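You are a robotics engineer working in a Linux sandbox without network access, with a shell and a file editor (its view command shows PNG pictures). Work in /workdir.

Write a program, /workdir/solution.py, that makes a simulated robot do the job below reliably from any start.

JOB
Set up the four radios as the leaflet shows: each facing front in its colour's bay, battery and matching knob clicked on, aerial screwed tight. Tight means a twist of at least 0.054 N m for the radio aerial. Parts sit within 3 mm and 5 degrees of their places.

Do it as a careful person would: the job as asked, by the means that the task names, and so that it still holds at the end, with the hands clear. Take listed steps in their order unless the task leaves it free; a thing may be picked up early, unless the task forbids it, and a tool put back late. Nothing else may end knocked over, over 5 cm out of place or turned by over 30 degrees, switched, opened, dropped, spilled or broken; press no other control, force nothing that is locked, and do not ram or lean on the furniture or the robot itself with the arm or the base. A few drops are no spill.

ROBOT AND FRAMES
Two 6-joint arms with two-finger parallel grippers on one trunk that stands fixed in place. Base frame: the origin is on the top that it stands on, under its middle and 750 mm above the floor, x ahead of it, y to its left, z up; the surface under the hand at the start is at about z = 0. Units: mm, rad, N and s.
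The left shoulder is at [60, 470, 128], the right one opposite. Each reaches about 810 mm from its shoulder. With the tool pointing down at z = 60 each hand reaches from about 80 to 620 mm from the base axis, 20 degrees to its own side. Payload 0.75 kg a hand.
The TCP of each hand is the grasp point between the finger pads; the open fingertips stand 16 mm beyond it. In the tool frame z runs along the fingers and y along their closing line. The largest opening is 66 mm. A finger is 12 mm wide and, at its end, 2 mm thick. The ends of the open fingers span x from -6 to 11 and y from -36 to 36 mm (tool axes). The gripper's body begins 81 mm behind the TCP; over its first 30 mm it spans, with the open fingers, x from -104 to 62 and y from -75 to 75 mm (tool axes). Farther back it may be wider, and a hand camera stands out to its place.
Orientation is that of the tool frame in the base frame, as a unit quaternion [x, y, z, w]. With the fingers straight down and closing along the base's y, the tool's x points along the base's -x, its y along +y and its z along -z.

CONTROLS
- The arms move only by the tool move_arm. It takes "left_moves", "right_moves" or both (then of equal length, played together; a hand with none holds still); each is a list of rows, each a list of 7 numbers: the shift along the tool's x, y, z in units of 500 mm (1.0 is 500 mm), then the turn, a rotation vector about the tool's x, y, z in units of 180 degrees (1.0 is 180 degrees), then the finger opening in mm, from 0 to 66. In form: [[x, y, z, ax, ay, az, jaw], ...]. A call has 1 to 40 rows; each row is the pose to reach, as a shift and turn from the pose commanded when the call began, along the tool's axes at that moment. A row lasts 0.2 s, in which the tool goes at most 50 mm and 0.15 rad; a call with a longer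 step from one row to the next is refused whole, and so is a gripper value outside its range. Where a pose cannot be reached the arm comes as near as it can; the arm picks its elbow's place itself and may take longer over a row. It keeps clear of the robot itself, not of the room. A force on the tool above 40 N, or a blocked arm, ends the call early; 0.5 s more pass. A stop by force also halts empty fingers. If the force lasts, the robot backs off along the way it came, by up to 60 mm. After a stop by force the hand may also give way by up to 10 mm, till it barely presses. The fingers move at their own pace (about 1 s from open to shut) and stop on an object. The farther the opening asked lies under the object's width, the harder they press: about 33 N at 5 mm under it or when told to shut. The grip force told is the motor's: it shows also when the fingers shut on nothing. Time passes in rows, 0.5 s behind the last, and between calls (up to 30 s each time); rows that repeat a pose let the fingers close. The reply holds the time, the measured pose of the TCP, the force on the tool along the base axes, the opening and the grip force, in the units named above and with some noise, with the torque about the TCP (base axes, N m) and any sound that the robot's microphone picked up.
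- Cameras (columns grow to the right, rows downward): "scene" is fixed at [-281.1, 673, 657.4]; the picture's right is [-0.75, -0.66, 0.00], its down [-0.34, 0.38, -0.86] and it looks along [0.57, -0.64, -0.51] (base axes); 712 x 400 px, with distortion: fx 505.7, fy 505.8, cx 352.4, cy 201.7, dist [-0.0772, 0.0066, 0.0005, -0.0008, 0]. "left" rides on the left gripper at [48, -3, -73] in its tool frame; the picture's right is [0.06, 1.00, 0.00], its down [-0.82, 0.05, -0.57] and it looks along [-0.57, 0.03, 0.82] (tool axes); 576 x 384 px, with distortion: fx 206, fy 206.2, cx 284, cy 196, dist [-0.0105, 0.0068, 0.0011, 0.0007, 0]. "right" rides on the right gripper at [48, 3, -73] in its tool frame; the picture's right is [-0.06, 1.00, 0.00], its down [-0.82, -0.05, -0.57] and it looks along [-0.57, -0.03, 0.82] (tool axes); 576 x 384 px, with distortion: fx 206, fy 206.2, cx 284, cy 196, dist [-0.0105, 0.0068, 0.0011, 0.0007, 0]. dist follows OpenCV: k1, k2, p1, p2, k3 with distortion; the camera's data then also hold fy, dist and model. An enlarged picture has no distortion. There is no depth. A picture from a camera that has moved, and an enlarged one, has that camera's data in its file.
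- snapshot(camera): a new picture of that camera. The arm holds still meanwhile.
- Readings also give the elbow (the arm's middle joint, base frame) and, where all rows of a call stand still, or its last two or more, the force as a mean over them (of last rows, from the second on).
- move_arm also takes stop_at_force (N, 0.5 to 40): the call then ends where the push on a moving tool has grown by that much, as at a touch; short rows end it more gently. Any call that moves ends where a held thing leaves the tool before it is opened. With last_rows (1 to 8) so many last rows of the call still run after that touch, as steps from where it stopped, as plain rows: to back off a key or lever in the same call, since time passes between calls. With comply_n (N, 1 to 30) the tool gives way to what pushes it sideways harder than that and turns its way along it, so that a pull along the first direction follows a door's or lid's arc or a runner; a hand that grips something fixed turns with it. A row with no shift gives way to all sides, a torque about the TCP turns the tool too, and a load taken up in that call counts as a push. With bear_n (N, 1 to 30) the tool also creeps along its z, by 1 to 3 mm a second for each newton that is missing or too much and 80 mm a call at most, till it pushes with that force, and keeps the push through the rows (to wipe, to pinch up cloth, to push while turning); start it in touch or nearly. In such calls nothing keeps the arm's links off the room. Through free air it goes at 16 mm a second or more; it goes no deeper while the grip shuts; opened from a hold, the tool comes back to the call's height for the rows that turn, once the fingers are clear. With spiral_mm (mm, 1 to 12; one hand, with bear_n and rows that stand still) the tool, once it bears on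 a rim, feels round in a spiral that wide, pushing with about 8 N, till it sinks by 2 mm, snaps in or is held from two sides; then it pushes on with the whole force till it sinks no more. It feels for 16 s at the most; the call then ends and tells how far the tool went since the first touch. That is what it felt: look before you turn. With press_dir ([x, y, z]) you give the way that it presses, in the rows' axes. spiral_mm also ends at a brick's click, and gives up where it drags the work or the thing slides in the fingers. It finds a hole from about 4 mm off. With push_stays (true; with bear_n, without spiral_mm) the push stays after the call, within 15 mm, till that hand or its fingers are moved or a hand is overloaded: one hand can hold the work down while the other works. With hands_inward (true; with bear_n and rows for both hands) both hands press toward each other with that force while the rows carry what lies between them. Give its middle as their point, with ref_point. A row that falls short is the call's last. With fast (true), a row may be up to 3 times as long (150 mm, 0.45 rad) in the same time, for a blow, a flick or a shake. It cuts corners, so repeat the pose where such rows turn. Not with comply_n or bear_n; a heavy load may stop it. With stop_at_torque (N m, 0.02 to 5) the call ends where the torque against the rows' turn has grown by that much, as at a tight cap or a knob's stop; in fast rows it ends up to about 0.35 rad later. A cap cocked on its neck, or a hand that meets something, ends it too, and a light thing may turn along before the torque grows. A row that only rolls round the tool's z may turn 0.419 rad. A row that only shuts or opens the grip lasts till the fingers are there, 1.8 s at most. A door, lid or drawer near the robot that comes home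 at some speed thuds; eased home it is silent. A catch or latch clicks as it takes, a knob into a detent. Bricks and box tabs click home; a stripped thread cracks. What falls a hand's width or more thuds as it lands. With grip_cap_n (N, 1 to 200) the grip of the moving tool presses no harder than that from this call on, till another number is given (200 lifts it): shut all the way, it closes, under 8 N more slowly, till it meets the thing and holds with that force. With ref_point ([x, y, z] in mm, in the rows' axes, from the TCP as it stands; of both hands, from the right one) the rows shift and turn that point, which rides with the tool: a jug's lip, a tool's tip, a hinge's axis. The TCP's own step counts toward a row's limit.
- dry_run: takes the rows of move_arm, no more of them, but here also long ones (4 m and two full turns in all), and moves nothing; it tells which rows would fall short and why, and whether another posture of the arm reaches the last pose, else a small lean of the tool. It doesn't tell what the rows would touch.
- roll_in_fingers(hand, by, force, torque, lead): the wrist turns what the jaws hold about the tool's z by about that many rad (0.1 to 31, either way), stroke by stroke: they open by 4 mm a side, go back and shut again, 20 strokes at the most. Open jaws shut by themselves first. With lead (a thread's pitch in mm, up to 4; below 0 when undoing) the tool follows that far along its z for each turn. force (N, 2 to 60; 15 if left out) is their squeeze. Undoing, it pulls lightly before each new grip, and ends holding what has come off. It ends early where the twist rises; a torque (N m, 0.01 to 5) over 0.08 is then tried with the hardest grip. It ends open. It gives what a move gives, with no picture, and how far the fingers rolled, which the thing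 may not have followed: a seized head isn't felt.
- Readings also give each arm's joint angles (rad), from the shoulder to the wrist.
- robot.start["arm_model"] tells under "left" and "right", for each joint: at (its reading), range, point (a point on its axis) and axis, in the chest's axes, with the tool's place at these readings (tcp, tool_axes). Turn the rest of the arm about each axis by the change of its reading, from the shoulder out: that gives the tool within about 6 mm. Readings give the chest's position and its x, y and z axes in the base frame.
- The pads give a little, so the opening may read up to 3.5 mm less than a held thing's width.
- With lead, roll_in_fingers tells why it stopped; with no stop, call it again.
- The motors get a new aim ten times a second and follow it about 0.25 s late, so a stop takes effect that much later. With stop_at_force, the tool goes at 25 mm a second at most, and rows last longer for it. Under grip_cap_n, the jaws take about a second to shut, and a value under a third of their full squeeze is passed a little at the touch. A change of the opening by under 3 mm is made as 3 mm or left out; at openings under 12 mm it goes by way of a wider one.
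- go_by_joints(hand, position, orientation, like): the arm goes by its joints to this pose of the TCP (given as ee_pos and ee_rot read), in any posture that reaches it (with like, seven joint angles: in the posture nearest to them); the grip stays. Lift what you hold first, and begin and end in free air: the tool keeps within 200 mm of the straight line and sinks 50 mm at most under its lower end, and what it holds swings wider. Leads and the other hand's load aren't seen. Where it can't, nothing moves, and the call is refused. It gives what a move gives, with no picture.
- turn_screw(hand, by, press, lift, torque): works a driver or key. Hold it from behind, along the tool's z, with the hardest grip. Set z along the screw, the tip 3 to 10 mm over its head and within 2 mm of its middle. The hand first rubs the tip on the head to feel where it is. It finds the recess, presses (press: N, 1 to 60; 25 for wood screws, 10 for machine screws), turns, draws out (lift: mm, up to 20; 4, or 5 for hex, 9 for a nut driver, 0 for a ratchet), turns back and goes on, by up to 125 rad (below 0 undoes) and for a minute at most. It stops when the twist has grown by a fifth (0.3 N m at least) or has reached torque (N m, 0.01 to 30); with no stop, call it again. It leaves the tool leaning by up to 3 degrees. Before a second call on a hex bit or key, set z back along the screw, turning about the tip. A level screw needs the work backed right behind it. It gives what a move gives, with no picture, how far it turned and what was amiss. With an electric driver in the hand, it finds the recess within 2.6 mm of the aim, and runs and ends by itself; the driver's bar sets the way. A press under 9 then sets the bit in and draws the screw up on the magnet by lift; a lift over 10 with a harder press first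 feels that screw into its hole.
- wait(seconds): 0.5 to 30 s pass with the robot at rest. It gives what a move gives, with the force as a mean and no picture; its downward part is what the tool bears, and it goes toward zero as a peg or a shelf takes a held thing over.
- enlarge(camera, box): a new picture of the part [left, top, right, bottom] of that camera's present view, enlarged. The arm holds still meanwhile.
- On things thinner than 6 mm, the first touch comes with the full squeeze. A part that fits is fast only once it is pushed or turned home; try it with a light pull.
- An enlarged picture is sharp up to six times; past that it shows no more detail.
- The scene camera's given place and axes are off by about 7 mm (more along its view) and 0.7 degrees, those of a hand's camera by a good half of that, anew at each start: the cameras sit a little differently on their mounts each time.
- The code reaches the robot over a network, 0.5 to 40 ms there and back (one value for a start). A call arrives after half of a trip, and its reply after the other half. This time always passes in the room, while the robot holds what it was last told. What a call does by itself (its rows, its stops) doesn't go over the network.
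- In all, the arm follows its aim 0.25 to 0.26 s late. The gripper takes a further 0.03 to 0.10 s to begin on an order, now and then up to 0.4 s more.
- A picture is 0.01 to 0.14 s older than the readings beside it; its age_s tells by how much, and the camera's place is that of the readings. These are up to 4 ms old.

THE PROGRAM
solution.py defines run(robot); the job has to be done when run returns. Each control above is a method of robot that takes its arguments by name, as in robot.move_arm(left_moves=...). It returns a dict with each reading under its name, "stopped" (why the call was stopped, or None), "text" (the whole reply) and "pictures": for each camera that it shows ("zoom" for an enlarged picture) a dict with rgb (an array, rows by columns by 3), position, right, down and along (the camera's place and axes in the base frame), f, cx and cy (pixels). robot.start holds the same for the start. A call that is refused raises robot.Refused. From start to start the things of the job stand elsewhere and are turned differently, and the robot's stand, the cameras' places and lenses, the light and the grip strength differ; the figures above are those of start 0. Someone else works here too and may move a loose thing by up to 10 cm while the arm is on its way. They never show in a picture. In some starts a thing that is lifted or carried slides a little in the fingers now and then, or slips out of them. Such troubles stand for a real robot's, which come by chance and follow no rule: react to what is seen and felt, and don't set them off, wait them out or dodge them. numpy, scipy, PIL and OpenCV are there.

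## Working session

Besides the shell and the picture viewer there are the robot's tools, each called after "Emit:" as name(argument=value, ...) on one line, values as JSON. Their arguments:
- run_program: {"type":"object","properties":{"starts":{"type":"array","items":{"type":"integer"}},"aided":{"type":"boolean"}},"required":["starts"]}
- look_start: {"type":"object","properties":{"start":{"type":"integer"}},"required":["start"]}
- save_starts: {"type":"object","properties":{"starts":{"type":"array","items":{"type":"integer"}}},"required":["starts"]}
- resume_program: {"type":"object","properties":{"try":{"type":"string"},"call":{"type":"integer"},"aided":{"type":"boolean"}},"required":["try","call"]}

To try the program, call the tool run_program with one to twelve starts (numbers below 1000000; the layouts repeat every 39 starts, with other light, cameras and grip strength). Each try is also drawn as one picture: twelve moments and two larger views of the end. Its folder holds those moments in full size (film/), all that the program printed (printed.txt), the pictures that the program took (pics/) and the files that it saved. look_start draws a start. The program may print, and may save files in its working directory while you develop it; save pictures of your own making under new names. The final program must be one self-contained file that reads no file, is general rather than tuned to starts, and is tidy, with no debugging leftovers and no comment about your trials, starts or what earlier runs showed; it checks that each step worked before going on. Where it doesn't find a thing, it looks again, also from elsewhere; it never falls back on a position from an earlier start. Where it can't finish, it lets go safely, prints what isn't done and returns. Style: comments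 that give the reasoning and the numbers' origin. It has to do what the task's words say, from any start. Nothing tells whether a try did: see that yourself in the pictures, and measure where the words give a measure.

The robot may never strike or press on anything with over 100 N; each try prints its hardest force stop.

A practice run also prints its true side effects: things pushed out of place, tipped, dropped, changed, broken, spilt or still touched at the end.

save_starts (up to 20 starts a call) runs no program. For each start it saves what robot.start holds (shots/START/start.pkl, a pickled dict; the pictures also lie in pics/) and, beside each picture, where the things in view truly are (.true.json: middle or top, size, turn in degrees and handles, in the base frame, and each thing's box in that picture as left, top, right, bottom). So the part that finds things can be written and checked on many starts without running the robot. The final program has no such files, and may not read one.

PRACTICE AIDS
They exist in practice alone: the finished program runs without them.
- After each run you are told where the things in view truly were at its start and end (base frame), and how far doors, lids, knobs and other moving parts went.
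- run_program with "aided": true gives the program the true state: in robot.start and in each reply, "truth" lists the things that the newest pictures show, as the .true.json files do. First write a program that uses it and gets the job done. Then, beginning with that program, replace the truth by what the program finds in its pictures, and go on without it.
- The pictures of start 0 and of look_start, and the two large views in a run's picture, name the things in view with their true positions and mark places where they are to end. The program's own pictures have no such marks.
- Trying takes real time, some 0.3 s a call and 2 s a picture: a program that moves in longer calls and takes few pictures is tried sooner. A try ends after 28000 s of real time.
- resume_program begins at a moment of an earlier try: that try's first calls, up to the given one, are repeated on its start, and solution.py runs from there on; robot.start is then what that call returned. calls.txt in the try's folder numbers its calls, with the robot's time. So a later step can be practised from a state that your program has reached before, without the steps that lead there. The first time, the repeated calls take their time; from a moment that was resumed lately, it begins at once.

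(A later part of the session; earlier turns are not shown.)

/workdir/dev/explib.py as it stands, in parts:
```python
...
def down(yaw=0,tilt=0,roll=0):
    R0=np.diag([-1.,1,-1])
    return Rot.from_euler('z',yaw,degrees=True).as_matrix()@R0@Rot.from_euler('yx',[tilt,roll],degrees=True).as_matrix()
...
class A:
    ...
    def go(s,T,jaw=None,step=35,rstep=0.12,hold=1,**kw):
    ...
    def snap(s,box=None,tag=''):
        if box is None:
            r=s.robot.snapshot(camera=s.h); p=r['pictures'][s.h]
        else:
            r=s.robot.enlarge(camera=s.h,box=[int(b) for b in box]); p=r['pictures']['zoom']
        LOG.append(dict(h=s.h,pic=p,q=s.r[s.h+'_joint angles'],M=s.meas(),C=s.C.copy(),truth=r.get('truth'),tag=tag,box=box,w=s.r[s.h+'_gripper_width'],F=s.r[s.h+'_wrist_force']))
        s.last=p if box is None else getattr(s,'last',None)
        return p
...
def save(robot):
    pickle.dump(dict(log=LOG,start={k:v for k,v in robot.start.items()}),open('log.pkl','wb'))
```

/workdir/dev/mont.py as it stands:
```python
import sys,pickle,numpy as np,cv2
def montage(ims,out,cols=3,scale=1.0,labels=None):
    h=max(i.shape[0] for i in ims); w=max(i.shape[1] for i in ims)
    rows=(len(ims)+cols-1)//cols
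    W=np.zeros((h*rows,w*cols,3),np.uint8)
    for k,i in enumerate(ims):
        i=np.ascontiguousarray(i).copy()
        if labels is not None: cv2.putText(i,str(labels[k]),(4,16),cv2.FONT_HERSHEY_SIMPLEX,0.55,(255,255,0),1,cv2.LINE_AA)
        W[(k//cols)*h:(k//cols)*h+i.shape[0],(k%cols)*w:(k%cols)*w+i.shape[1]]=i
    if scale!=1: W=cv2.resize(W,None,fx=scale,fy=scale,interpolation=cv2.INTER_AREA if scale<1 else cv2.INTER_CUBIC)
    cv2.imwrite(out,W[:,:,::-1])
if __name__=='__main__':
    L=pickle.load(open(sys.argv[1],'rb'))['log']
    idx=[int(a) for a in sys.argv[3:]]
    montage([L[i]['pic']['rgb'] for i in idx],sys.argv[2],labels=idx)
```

View /workdir/pics/a.png

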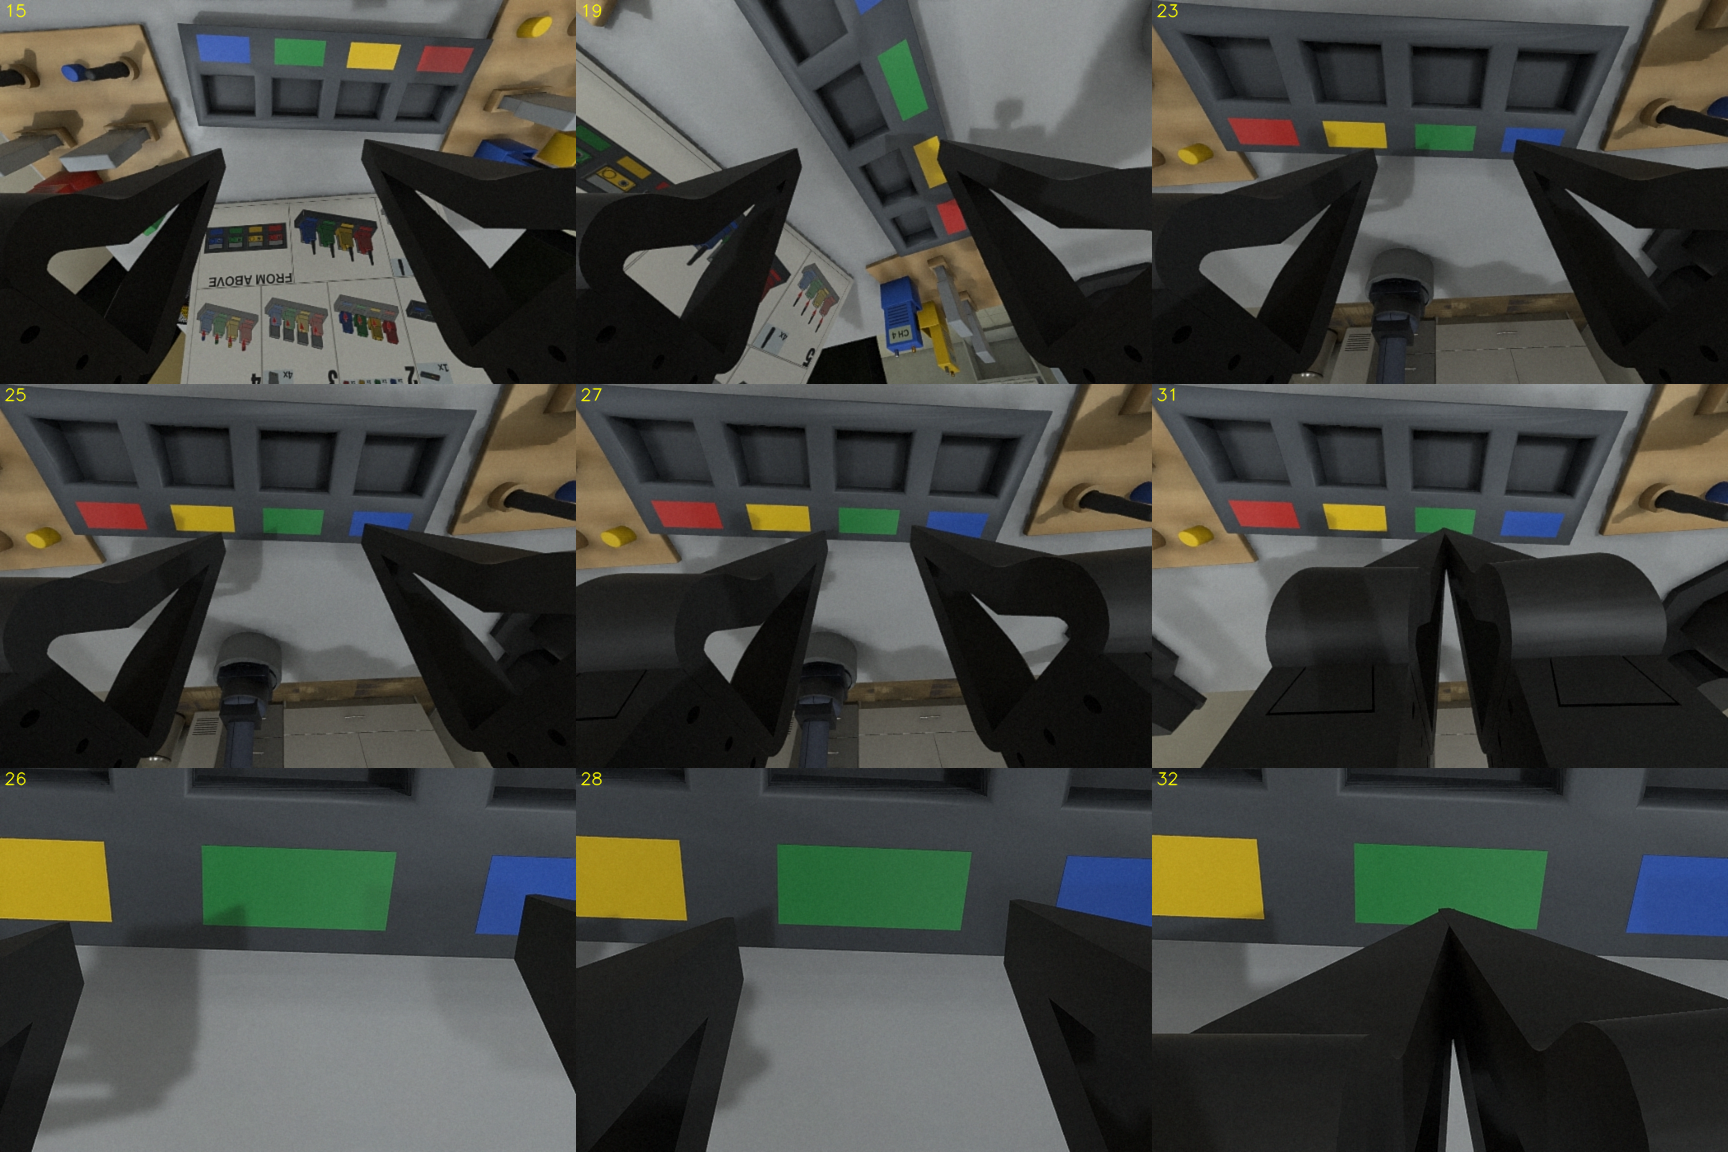

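```bash
cd /workdir; python3 - <<'EOF'
import pickle,numpy as np,cv2
for s in range(6):
    d=pickle.load(open(f'shots/{s}/start.pkl','rb'))
    for h in ('left','right'):
        p=d['pictures'][h]
        from scipy.spatial.transform import Rotation as Rot
        R=Rot.from_quat(d[h+'_ee_rot']).as_matrix()
        print(s,h,p['f'],p['fy'],p['cx'],p['cy'],p['dist'],(R.T@(p['position']-np.array(d[h+'_ee_pos']))).round(1),(R.T@p['along']).round(3),(R.T@p['right']).round(3))
L=pickle.load(open('runs/004_start0/log.pkl','rb'))['log']
for i in (15,16,26): print({k:v for k,v in L[i]['pic'].items() if k!='rgb'},L[i]['box'])
im=L[15]['pic']['rgb']
for n,(u,v) in dict(blue=(222,48),green=(300,52),yel=(372,56),red=(445,60),ch=(260,35),table=(300,10),wood=(80,110),bat=(90,155),fing=(100,190)).items(): print(n,im[v,u],cv2.cvtColor(im[v:v+1,u:u+1],cv2.COLOR_RGB2HSV)[0,0])
print(im[5:12,280:287,1]); print(L[26]['pic']['rgb'][300:307,280:287,1])
print(L[26]['pic']['rgb'][120,198:210])
print(im[52,270:282])
EOF
```

```text
0 left 206.0 206.2 284.0 196.0 [-0.0105  0.0068  0.0011  0.0007  0.    ] [ 47.9  -2.3 -73.2] [-0.572  0.035  0.82 ] [ 0.06   0.998 -0.001]
0 right 206.0 206.2 284.0 196.0 [-0.0105  0.0068  0.0011  0.0007  0.    ] [ 47.5   3.1 -73.5] [-0.573 -0.034  0.818] [-0.06   0.998 -0.001]
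1 left 206.0 206.2 284.0 196.0 [-0.0105  0.0068  0.0011  0.0007  0.    ] [ 48.3  -2.2 -73.1] [-0.572  0.033  0.819] [0.06  0.998 0.001]
1 right 206.0 206.2 284.0 196.0 [-0.0105  0.0068  0.0011  0.0007  0.    ] [ 48.    3.1 -73.9] [-0.573 -0.034  0.819] [-0.059  0.998  0.   ]
2 left 206.0 206.2 284.0 196.0 [-0.0105  0.0068  0.0011  0.0007  0.    ] [ 47.6  -2.1 -72.8] [-0.574  0.035  0.818] [ 0.061  0.998 -0.   ]
2 right 206.0 206.2 284.0 196.0 [-0.0105  0.0068  0.0011  0.0007  0.    ] [ 47.8   2.9 -73.7] [-0.574 -0.032  0.818] [-0.058  0.998 -0.002]
3 left 206.0 206.2 284.0 196.0 [-0.0105  0.0068  0.0011  0.0007  0.    ] [ 48.7  -3.3 -73.2] [-0.573  0.035  0.818] [0.061 0.998 0.   ]
3 right 206.0 206.2 284.0 196.0 [-0.0105  0.0068  0.0011  0.0007  0.    ] [ 48.3   3.1 -73.2] [-0.575 -0.034  0.817] [-0.059  0.998  0.001]
4 left 206.0 206.2 284.0 196.0 [-0.0105  0.0068  0.0011  0.0007  0.    ] [ 48.4  -3.6 -72.6] [-0.575  0.034  0.817] [0.058 0.998 0.   ]
4 right 206.0 206.2 284.0 196.0 [-0.0105  0.0068  0.0011  0.0007  0.    ] [ 48.2   2.6 -73.7] [-0.573 -0.035  0.819] [-0.062  0.998 -0.001]
5 left 206.0 206.2 284.0 196.0 [-0.0105  0.0068  0.0011  0.0007  0.    ] [ 48.   -3.6 -72.9] [-0.574  0.035  0.818] [ 0.06   0.998 -0.001]
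5 right 206.0 206.2 284.0 196.0 [-0.0105  0.0068  0.0011  0.0007  0.    ] [ 48.    2.6 -73.6] [-0.574 -0.033  0.818] [-0.06   0.998 -0.001]
{'position': array([211.4, -98.4, 293.2]), 'right': array([ 0.0596,  0.9982, -0.0016]), 'down': array([ 0.8132, -0.0476,  0.5801]), 'along': array([ 0.579 , -0.0359, -0.8146]), 'f': 206.0, 'cx': 284.0, 'cy': 196.0, 'fy': 206.2, 'dist': array([-0.0105,  0.0068,  0.0011,  0.0007,  0.    ]), 'model': 'radial', 'age_s': 0.03} None
{'position': array([211.5, -98.4, 293.2]), 'right': array([ 0.0596,  0.9982, -0.0016]), 'down': array([ 0.8132, -0.0476,  0.5801]), 'along': array([ 0.579 , -0.0359, -0.8145]), 'f': 572.7, 'cx': 238.2, 'cy': 470.0, 'age_s': 0.047} [np.float64(199.76422415820036), np.float64(28.56069227291256), np.float64(405.1450352429151), np.float64(165.48123299605572)]
{'position': array([290.4, -80.9, 210. ]), 'right': array([-0.0675, -0.9972,  0.0313]), 'down': array([-0.8149,  0.0732,  0.575 ]), 'along': array([-0.5756,  0.0133, -0.8177]), 'f': 656.6, 'cx': 269.1, 'cy': 307.4, 'age_s': 0.049} [200, 100, 380, 220]
blue [ 69  99 176] [112 155 176]
green [ 57 135  77] [ 68 147 135]
yel [198 170  46] [ 24 196 198]
red [133  60  55] [  2 150 133]
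ch [72 76 81] [107  28  81]
table [129 135 135] [ 90  11 135]
wood [138 115  84] [ 17 100 138]
bat [90 93 92] [80  8 93]
fing [37 35 31] [20 41 37]
[[144 144 144 143 143 136 136]
 [139 142 144 143 142 138 137]
 [136 139 138 139 136 136 138]
 [136 137 135 137 134 134 135]
 [137 138 135 134 134 132 133]
 [137 138 134 134 134 135 135]
 [132 134 136 139 137 136 133]]
[[136 139 137 138 135 138 138]
 [138 140 140 138 140 140 139]
 [137 138 139 141 138 138 139]
 [138 139 137 141 139 140 139]
 [135 140 138 136 138 140 140]
 [135 140 139 138 138 139 141]
 [137 137 136 135 140 140 142]]
[[ 55  61  64]
 [ 54  60  61]
 [ 54  61  61]
 [ 46  61  53]
 [ 48  82  60]
 [ 51 107  67]
 [ 41 109  59]
 [ 37 107  55]
 [ 38 107  55]
 [ 41 110  59]
 [ 41 111  60]
 [ 39 112  60]]
[[ 79  86  91]
 [ 78  84  87]
 [ 80  88  91]
 [ 75  90  86]
 [ 70 105  83]
 [ 70 126  86]
 [ 64 134  83]
 [ 64 137  83]
 [ 63 136  83]
 [ 62 135  81]
 [ 57 133  77]
 [ 61 134  79]]
```

```bash
cd /workdir; cat > dev/cal0.py <<'EOF'
import pickle,numpy as np,cv2,sys
from scipy.spatial.transform import Rotation as Rot
from scipy.optimize import least_squares
from scipy.ndimage import map_coordinates, gaussian_filter
def camT(p):
    R=np.stack([p['right'],p['down'],p['along']],1); U,_,V=np.linalg.svd(R)
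    T=np.eye(4);T[:3,:3]=U@V;T[:3,3]=p['position'];return T
def proj(p,Pc):
    x=Pc[:,0]/Pc[:,2];y=Pc[:,1]/Pc[:,2]
    if 'dist' in p:
        k1,k2,p1,p2,k3=p['dist'];r2=x*x+y*y;g=1+k1*r2+k2*r2*r2
        x,y=x*g+2*p1*x*y+p2*(r2+2*x*x),y*g+p1*(r2+2*y*y)+2*p2*x*y
    return np.stack([p['cx']+p['f']*x,p['cy']+p.get('fy',p['f'])*y],1)
def ap(T,P): return P@T[:3,:3].T+T[:3,3]
def ex(v):
    T=np.eye(4);T[:3,:3]=Rot.from_rotvec(v[3:]).as_matrix();T[:3,3]=v[:3];return T
def planar(x,y,z,yaw):
    return ex(np.array([x,y,z,0,0,np.radians(yaw)]))
HUE=dict(red=0,yellow=24,green=68,blue=112)
def labels(p):
    hsv=cv2.cvtColor(p['rgb'],cv2.COLOR_RGB2HSV).astype(int);out={}
    for c,h in HUE.items():
        dh=np.abs((hsv[...,0]-h+90)%180-90)
        m=((dh<(6 if c=='yellow' else 14))&(hsv[...,1]>(150 if c=='yellow' else 100))&(hsv[...,2]>50)).astype(np.uint8)
        n,l,st,ce=cv2.connectedComponentsWithStats(m)
        out[c]=[(ce[i],st[i,4]) for i in range(1,n) if st[i,4]>60]
    return out
if __name__=='__main__':
    L=pickle.load(open('runs/004_start0/log.pkl','rb'))['log']
    Tc=planar(258,-42,0,-96)
    for i in (15,25):
        p=L[i]['pic'];T=camT(p)
        for c,bl in labels(p).items():
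            for ce,a in bl:
                d=T[:3,:3]@np.array([(ce[0]-p['cx'])/p['f'],(ce[1]-p['cy'])/p['f'],1]);P=T[:3,3]+d*(34-T[2,3])/d[2]
                if a>400: print(i,c,ce.round(),a,ap(np.linalg.inv(Tc),P[None])[0].round(1))
    # hand-picked corners of the top face in picture 15 give a first homography
    im=L[15]['pic']['rgb']; cv2.imwrite('pics/a.png',cv2.resize(im[10:150,165:505,::-1],None,fx=4,fy=4,interpolation=cv2.INTER_CUBIC))
EOF
python3 dev/cal0.py
```

```text
15 red [444.  59.] 1202 [-106.1  -40.    34. ]
15 red [ 68. 182.] 1095 [372.8 133.9  34. ]
15 yellow [534.  27.] 579 [-180.7  -69.2   34. ]
15 yellow [372.  55.] 1125 [-30.6 -39.5  34. ]
15 yellow [560. 150.] 1030 [-309.7   51.4   34. ]
15 green [299.  52.] 1255 [ 45.5 -39.1  34. ]
15 blue [223.  48.] 1416 [123.2 -38.8  34. ]
15 blue [505. 153.] 927 [-239.6   59.6   34. ]
25 red [112. 131.] 1644 [-100.2  -23.3   34. ]
25 yellow [203. 134.] 1527 [-26.1 -23.8  34. ]
25 yellow [ 43. 153.] 564 [-168.1  -44.8   34. ]
25 green [292. 137.] 1490 [ 50.1 -24.1  34. ]
25 blue [378. 137.] 1099 [126.3 -22.2  34. ]
```

View /workdir/pics/a.png

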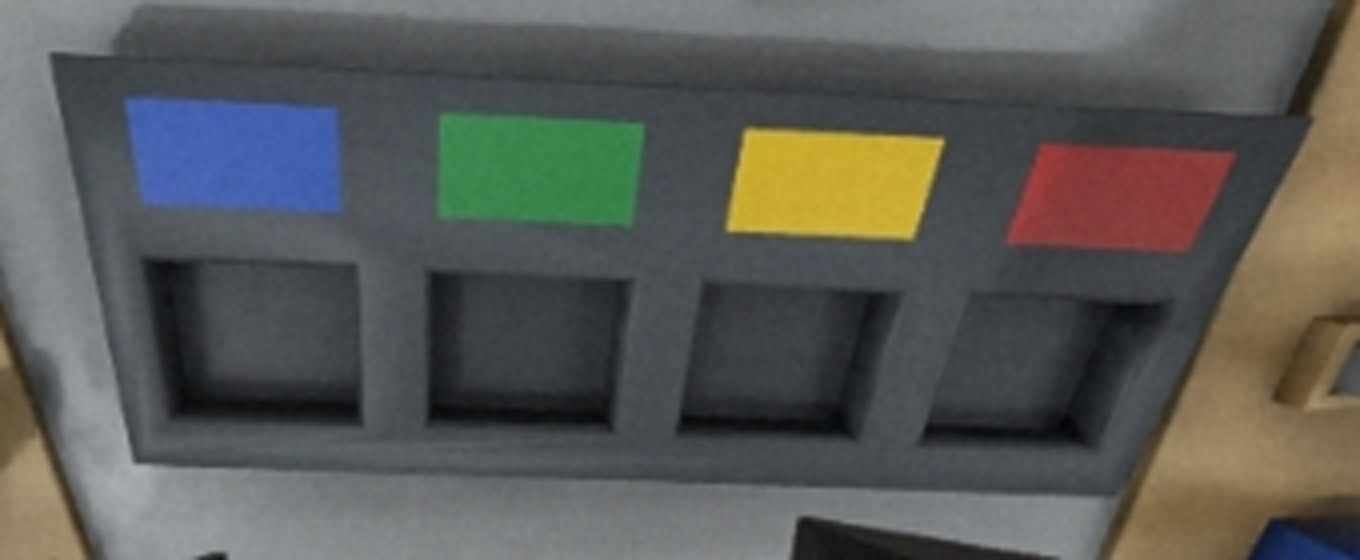

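```bash
cd /workdir; cat > dev/vis.py <<'EOF'
"""Offline edge machinery (calibration)."""
import numpy as np, cv2, math
from scipy.spatial.transform import Rotation as Rot
def T_(R=None,p=None):
    T=np.eye(4)
    if R is not None: T[:3,:3]=R
    if p is not None: T[:3,3]=p
    return T
def inv(T): return T_(T[:3,:3].T,-T[:3,:3].T@T[:3,3])
def ap(T,P): return np.asarray(P,float)@T[:3,:3].T+T[:3,3]
def ex(v): return T_(cv2.Rodrigues(np.asarray(v[3:],float))[0],v[:3])
def lg(T): return np.r_[T[:3,3],Rot.from_matrix(T[:3,:3]).as_rotvec()]
def planar(x,y,z,yaw): return ex([x,y,z,0,0,np.radians(yaw)])
def unit(v): return v/np.maximum(np.linalg.norm(v,axis=-1,keepdims=True),1e-9)
class View:
    def __init__(s,p):
        s.rgb=p['rgb']; s.img=cv2.GaussianBlur(p['rgb'].astype(np.float32),(0,0),0.7)
        s.h,s.w=s.rgb.shape[:2]; s.f=p['f']; s.fy=p.get('fy',p['f']); s.c=(p['cx'],p['cy']); s.dist=p.get('dist')
        R=np.stack([p['right'],p['down'],p['along']],1); U,_,V=np.linalg.svd(R); s.read=T_(U@V,p['position'])
    def proj(s,Pc):
        z=np.maximum(Pc[...,2],1.0);x=Pc[...,0]/z;y=Pc[...,1]/z
        if s.dist is not None:
            k1,k2,p1,p2,_=s.dist;r2=np.minimum(x*x+y*y,4);g=1+k1*r2+k2*r2*r2
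            x,y=x*g+2*p1*x*y+p2*(r2+2*x*x),y*g+p1*(r2+2*y*y)+2*p2*x*y
        return np.stack([s.c[0]+s.f*x,s.c[1]+s.fy*y],-1)
    def sample(s,uv,img=None):
        uv=uv.astype(np.float32)
        return cv2.remap(s.img if img is None else img,uv[...,0],uv[...,1],cv2.INTER_LINEAR,borderMode=cv2.BORDER_REPLICATE)
AX=np.eye(3)
def box_outline(lo,hi,r,eye,n=None,sp=2.5):
    lo=np.array(lo,float);hi=np.array(hi,float);out=[]
    for a in range(3):
        b,c=(a+1)%3,(a+2)%3
        k=max(3,int((hi[a]-lo[a]+0.37)/sp)); t=np.linspace(lo[a]+r+1,hi[a]-r-1,k)
        for sb in (-1,1):
            for sc in (-1,1):
                E=np.zeros((k,3));E[:,a]=t;E[:,b]=hi[b]-r if sb>0 else lo[b]+r;E[:,c]=hi[c]-r if sc>0 else lo[c]+r
                n1=AX[b]*sb;n2=AX[c]*sc;v=eye-E[0];a1=v@n1-r;a2=v@n2-r
                ok=a1>0 or a2>0
                if a1>0 and a2>0: m=(n1+n2)/math.sqrt(2);kind=1
                else:
                    m=unit(np.cross(v,AX[a]));m=m*np.sign(m@(n1+n2));kind=0
                name='xyz'[b]+'-+'[sb>0]+'xyz'[c]+'-+'[sc>0]
                out.append((E+r*m,np.tile(AX[a],(k,1)),np.tile(m,(k,1)),np.full(k,ok),np.full(k,kind),name))
    return out
def cyl_outline(c,z0,z1,r0,r1,rr,eye,sp=2.5,n=24):
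    c=np.array([c[0],c[1],0.]);out=[];th=np.arange(n)*2*np.pi/n
    rad=np.stack([np.cos(th),np.sin(th),0*th],1);tan=np.stack([-np.sin(th),np.cos(th),0*th],1)
    for z,r,sg,nm in ((z1,r1,1,'top'),(z0,r0,-1,'bot')):
        E=c+rad*(r-rr)+AX[2]*(z-sg*rr);v=eye-E;a1=(v*rad).sum(1)-rr;a2=v[:,2]*sg-rr
        bis=(rad+AX[2]*sg)/math.sqrt(2);m=unit(np.cross(v,tan));m*=np.sign((m*bis).sum(1))[:,None]
        cre=(a1>0)&(a2>0);m[cre]=bis[cre]
        out.append((E+rr*m,tan,m,(a1>0)|(a2>0),cre*1,nm))
    k=max(3,int((z1-z0+0.37)/sp));t=np.linspace(0,1,k)*(z1-z0-2*rr-1)+z0+rr+.5;r=r0+(r1-r0)*(t-z0)/(z1-z0)
    v=eye-c;d=math.hypot(v[0],v[1]);re=r0+(r1-r0)*(v[2]-z0)/(z1-z0)
    for sg in (-1,1):
        a=math.atan2(v[1],v[0])+sg*math.acos(np.clip(re/max(d,1e-6),-1,1));m=np.array([math.cos(a),math.sin(a),0])
        out.append((c+r[:,None]*m+t[:,None]*AX[2],np.tile(unit(AX[2]+m*(r1-r0)/(z1-z0)),(k,1)),np.tile(m,(k,1)),np.full(k,d>abs(re)+1),np.zeros(k,int),'side'))
    return out
def poly_outline(C,nrm,eye,sp=2.5,inset=1.0,closed=True):
    C=np.array(C,float);out=[];mid=C.mean(0)
    for i in range(len(C) if closed else len(C)-1):
        A,B=C[i],C[(i+1)%len(C)];Ln=np.linalg.norm(B-A);d=(B-A)/Ln;k=max(3,int((Ln+0.37)/sp))
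        P=A+np.linspace(inset,Ln-inset,k)[:,None]*d;m=(mid-A);m=-unit(m-d*(m@d))
        ok=True if nrm is None else unit(eye-mid)@nrm>0.12
        out.append((P,np.tile(d,(k,1)),np.tile(m,(k,1)),np.full(k,ok),np.full(k,2),f'e{i}'))
    return out
def outline(prims,eye,sp=2.5):
    parts=[];names=[]
    for p in prims:
        if p[0]=='box': o=box_outline(p[2],p[3],p[4],eye,sp=sp)
        elif p[0]=='cyl': o=cyl_outline(*p[2:8],eye,sp=sp)
        else: o=poly_outline(p[2],p[3],eye,sp=sp)
        for e in o:
            parts.append(e[:5]);names+=[p[1]+':'+e[5]]*len(e[0])
    return [np.concatenate([q[i] for q in parts]) for i in range(5)]+[np.array(names)]
def hidden(prims,P,eye,shrink=0.7):
    d=eye-P;H=np.zeros(len(P),bool);Ln=np.linalg.norm(d,axis=1);t0=0.3/Ln
    d=np.where(np.abs(d)<1e-9,1e-9,d)
    for p in prims:
        if p[0]=='box':
            s=shrink+0.3*p[4];a=(np.array(p[2])+s-P)/d;b=(np.array(p[3])-s-P)/d
            H|=np.maximum(np.minimum(a,b).max(1),t0)<np.minimum(np.maximum(a,b).min(1),1)
        elif p[0]=='cyl':
            s=shrink+0.3*p[7];r=min(p[5],p[6])-s;q=P[:,:2]-p[2];A=(d[:,:2]**2).sum(1);B=(q*d[:,:2]).sum(1);D=B*B-A*((q*q).sum(1)-r*r);sq=np.sqrt(np.maximum(D,0))
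            a=(p[3]+s-P[:,2])/d[:,2];b=(p[4]-s-P[:,2])/d[:,2]
            H|=(D>0)&(np.maximum(np.maximum((-B-sq)/A,np.minimum(a,b)),t0)<np.minimum(np.minimum((-B+sq)/A,np.maximum(a,b)),1))
    return H
def search(view,Tcb,P,D,rng):
    """strongest edge near each projected sample: returns point, normal, strength, inside flag"""
    uv=view.proj(ap(Tcb,P));t=unit(view.proj(ap(Tcb,P+0.2*D))-uv);n=np.stack([-t[:,1],t[:,0]],1)
    s=np.arange(-rng-1.5,rng+1.51,0.5)
    pr=sum(view.sample(uv[:,None]+s[None,:,None]*n[:,None]+k*t[:,None]) for k in (-1.5,0,1.5))/3
    g=np.linalg.norm(pr[:,2:]-pr[:,:-2],axis=2);s=s[1:-1]
    pk=(g[:,1:-1]>=g[:,:-2])&(g[:,1:-1]>g[:,2:])
    sc=np.where(pk,np.sqrt(g[:,1:-1])*np.exp(-0.5*(s[1:-1]/rng)**2),0);j=sc.argmax(1)+1;i=np.arange(len(j))
    a,b,c=g[i,j-1],g[i,j],g[i,j+1];off=s[j]+0.5*np.clip(0.5*(a-c)/np.minimum(a-2*b+c,-1e-6),-1,1)
    ins=(uv[:,0]>3)&(uv[:,0]<view.w-4)&(uv[:,1]>3)&(uv[:,1]<view.h-4)&(ap(Tcb,P)[:,2]>10)
    return uv+off[:,None]*n,n,np.where(sc.max(1)>0,b,0),ins
def draw(view,uv,col=(255,0,255),im=None,k=2):
    if im is None: im=cv2.resize(view.rgb,None,fx=k,fy=k,interpolation=cv2.INTER_CUBIC)
    for u,v in uv:
        if -5<u<view.w+5 and -5<v<view.h+5: cv2.circle(im,(int(round(((u+.5)*k-.5)*16)),int(round(((v+.5)*k-.5)*16))),12,col,-1,cv2.LINE_AA,4)
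    return im
EOF
cat > dev/cal1.py <<'EOF'
import sys; sys.path.insert(0,'dev')
from vis import *
import pickle
from mont import montage
from scipy.optimize import least_squares
def charger(g):
    pr=[('box','body',(-160,-50,0),(160,50,34),0.0)]
    for i in range(4):
        x=(i-1.5)*g['pitch']+g['x0']
        pr.append(('poly',f'lab{i}',[(x-g['lw']/2,g['y0'],g['z']),(x+g['lw']/2,g['y0'],g['z']),(x+g['lw']/2,g['y1'],g['z']),(x-g['lw']/2,g['y1'],g['z'])],AX[2]))
    return pr
L=pickle.load(open('runs/004_start0/log.pkl','rb'))['log']
v=View(L[15]['pic'])
c4=np.array([(52,53),(1312,120),(1116,494),(133,462)])/4-0.375+[165,10]
obj=np.array([(160,-50,34),(-160,-50,34),(-160,50,34),(160,50,34)],float)
K=np.array([[v.f,0,v.c[0]],[0,v.fy,v.c[1]],[0,0,1]])
_,rv,tv=cv2.solvePnP(obj,c4,K,v.dist,flags=cv2.SOLVEPNP_IPPE)
Tcb=ex(np.r_[tv.ravel(),rv.ravel()]);print(np.round(v.proj(ap(Tcb,obj))-c4,2))
Tw=inv(Tcb)
def back(u,w,z=34):
    u,w=np.array([u,w])/4-0.375+[165,10];x=cv2.undistortPoints(np.array([[[u,w]]]),K,v.dist).ravel();d=Tw[:3,:3]@np.r_[x,1];return (Tw[:3,3]+d*(z-Tw[2,3])/d[2]).round(1)
for q in [(125,98),(337,108),(342,212),(142,203),(441,113),(645,124),(633,226),(438,217),(744,127),(944,138),(914,240),(727,231),(1040,143),(1235,153),(1190,252),(1007,243),(427,268),(633,280),(612,432),(427,425)]: print(q,back(*q))
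E=inv(v.read)@planar(258,-42,0,-96)@Tw;print(lg(E)[:3],np.degrees(lg(E)[3:]))
EOF
python3 dev/cal1.py
```

```text
[[ 2.6566e+02 -2.3270e+01]
 [-3.6035e+02 -2.7000e-01]
 [-2.7887e+02  1.5000e+00]
 [ 2.2395e+02 -1.5170e+01]]
(125, 98) [-90.3 -47.7  34. ]
(337, 108) [-34.6 -40.1  34. ]
(342, 212) [-37.1 -16.9  34. ]
(142, 203) [-92.2 -24.4  34. ]
(441, 113) [ -7.3 -36.3  34. ]
(645, 124) [ 46.3 -28.7  34. ]
(633, 226) [42.9 -5.9 34. ]
(438, 217) [-10.7 -13.1  34. ]
(744, 127) [ 72.3 -25.5  34. ]
(944, 138) [124.9 -18.1  34. ]
(914, 240) [120.3   4.8  34. ]
(727, 231) [68.8 -2.2 34. ]
(1040, 143) [150.1 -14.5  34. ]
(1235, 153) [201.   -7.2  34. ]
(1190, 252) [196.1  14.9  34. ]
(1007, 243) [145.9   7.9  34. ]
(427, 268) [-15.2  -1.2  34. ]
(633, 280) [42.8  7.3 34. ]
(612, 432) [36.  47.6 34. ]
(427, 425) [-20.2  40.4  34. ]
[  56.48232167 -256.89528145  465.0863129 ] [  4.40451066 153.561042    92.28739616]
```

```bash
cd /workdir; sed -i 's/_,rv,tv=cv2.solvePnP(obj,c4,K,v.dist,flags=cv2.SOLVEPNP_IPPE)/T0=inv(v.read)@planar(258,-42,0,-96);x=least_squares(lambda x:(v.proj(ap(ex(x)@T0,obj))-c4).ravel(),np.zeros(6)).x/; s/Tcb=ex(np.r_\[tv.ravel(),rv.ravel()\])/Tcb=ex(x)@T0/' dev/cal1.py; python3 dev/cal1.py
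```

```text
[[-0.04 -0.3 ]
 [-0.08 -0.67]
 [-0.41  0.92]
 [ 0.54  0.35]]
(125, 98) [144.1 -41.8  34. ]
(337, 108) [ 91.2 -42.   34. ]
(342, 212) [ 91.2 -19.7  34. ]
(142, 203) [144.3 -19.7  34. ]
(441, 113) [ 64.9 -42.   34. ]
(645, 124) [ 12.4 -41.9  34. ]
(633, 226) [ 12.1 -19.6  34. ]
(438, 217) [ 65.3 -19.6  34. ]
(744, 127) [-13.3 -42.4  34. ]
(944, 138) [-66.2 -42.3  34. ]
(914, 240) [-66.5 -19.5  34. ]
(727, 231) [-14.  -19.5  34. ]
(1040, 143) [-91.9 -42.3  34. ]
(1235, 153) [-144.7  -42.1   34. ]
(1190, 252) [-145.6  -19.8   34. ]
(1007, 243) [-92.9 -19.9  34. ]
(427, 268) [68.2 -7.4 34. ]
(633, 280) [10.1 -6.7 34. ]
(612, 432) [10.2 35.2 34. ]
(427, 425) [67.9 35.2 34. ]
[-0.03819616  5.23624971 -1.72019979] [-1.12205475  0.93653244  0.92399518]
```

```bash
cd /workdir; cat > dev/e2.py <<'EOF'
def run(robot):
    R=A(robot,'right'); L=A(robot,'left')
    tr=[t for t in robot.start['truth'] if t['name']=='radio charger'][0]; c=np.array(tr['centre'])
    rng=np.random.default_rng(1)
    L.go(T_(down(0,0),[300,430,260]))
    for a,sg in ((R,-1),(L,1)):
        a.go(T_(down(0,0),[260,sg*250,260]))
        yaw=0
        for yaw in (0,0,0,30,60,90,90,90,120,150,180,180,140,90,45,0,-30,-60,-90,-90,-45,0):
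            yw=-sg*yaw
            for k in range(200):
                tilt=rng.choice([0,0,0,15,-15,25]); roll=rng.choice([0,0,0,10,-10])
                p=np.array([rng.uniform(150,330),sg*rng.uniform(-20,260),rng.uniform(150,280)])
                T=T_(down(yw,tilt,roll),p); w=p-200*T[:3,2]
                if np.linalg.norm(w-[60,sg*470,128])>590: continue
                d=T[:3,:3].T@(c-p)-[48,0,-73]
                al=d@[-0.573,0,0.819]; v=196+206*(d@[-0.819,0,-0.573])/al; u=284+206*d[1]/al
                if 50<v<125 and 170<u<400: break
            a.go(T,hold=2); a.snap(tag='k')
        T=T_(down(0,0),[c[0],c[1]+sg*110,200])
        for d in ([0,0,30],[0,0,-30],[30,0,0],[-30,0,0],[0,30,0],[0,-30,0]):
            a.go(T_(None,d)@T); a.go(T,hold=2); a.snap(tag='h')
        for j in (66,30,0):
            a.go(T,jaw=j,hold=4); a.snap([200,100,380,220],tag='fing')
        a.go(T_(down(0,0),[300,sg*430,260]),jaw=66)
    save(robot)
EOF
cat dev/explib.py dev/e2.py > solution.py
```

```text
(no output)
```

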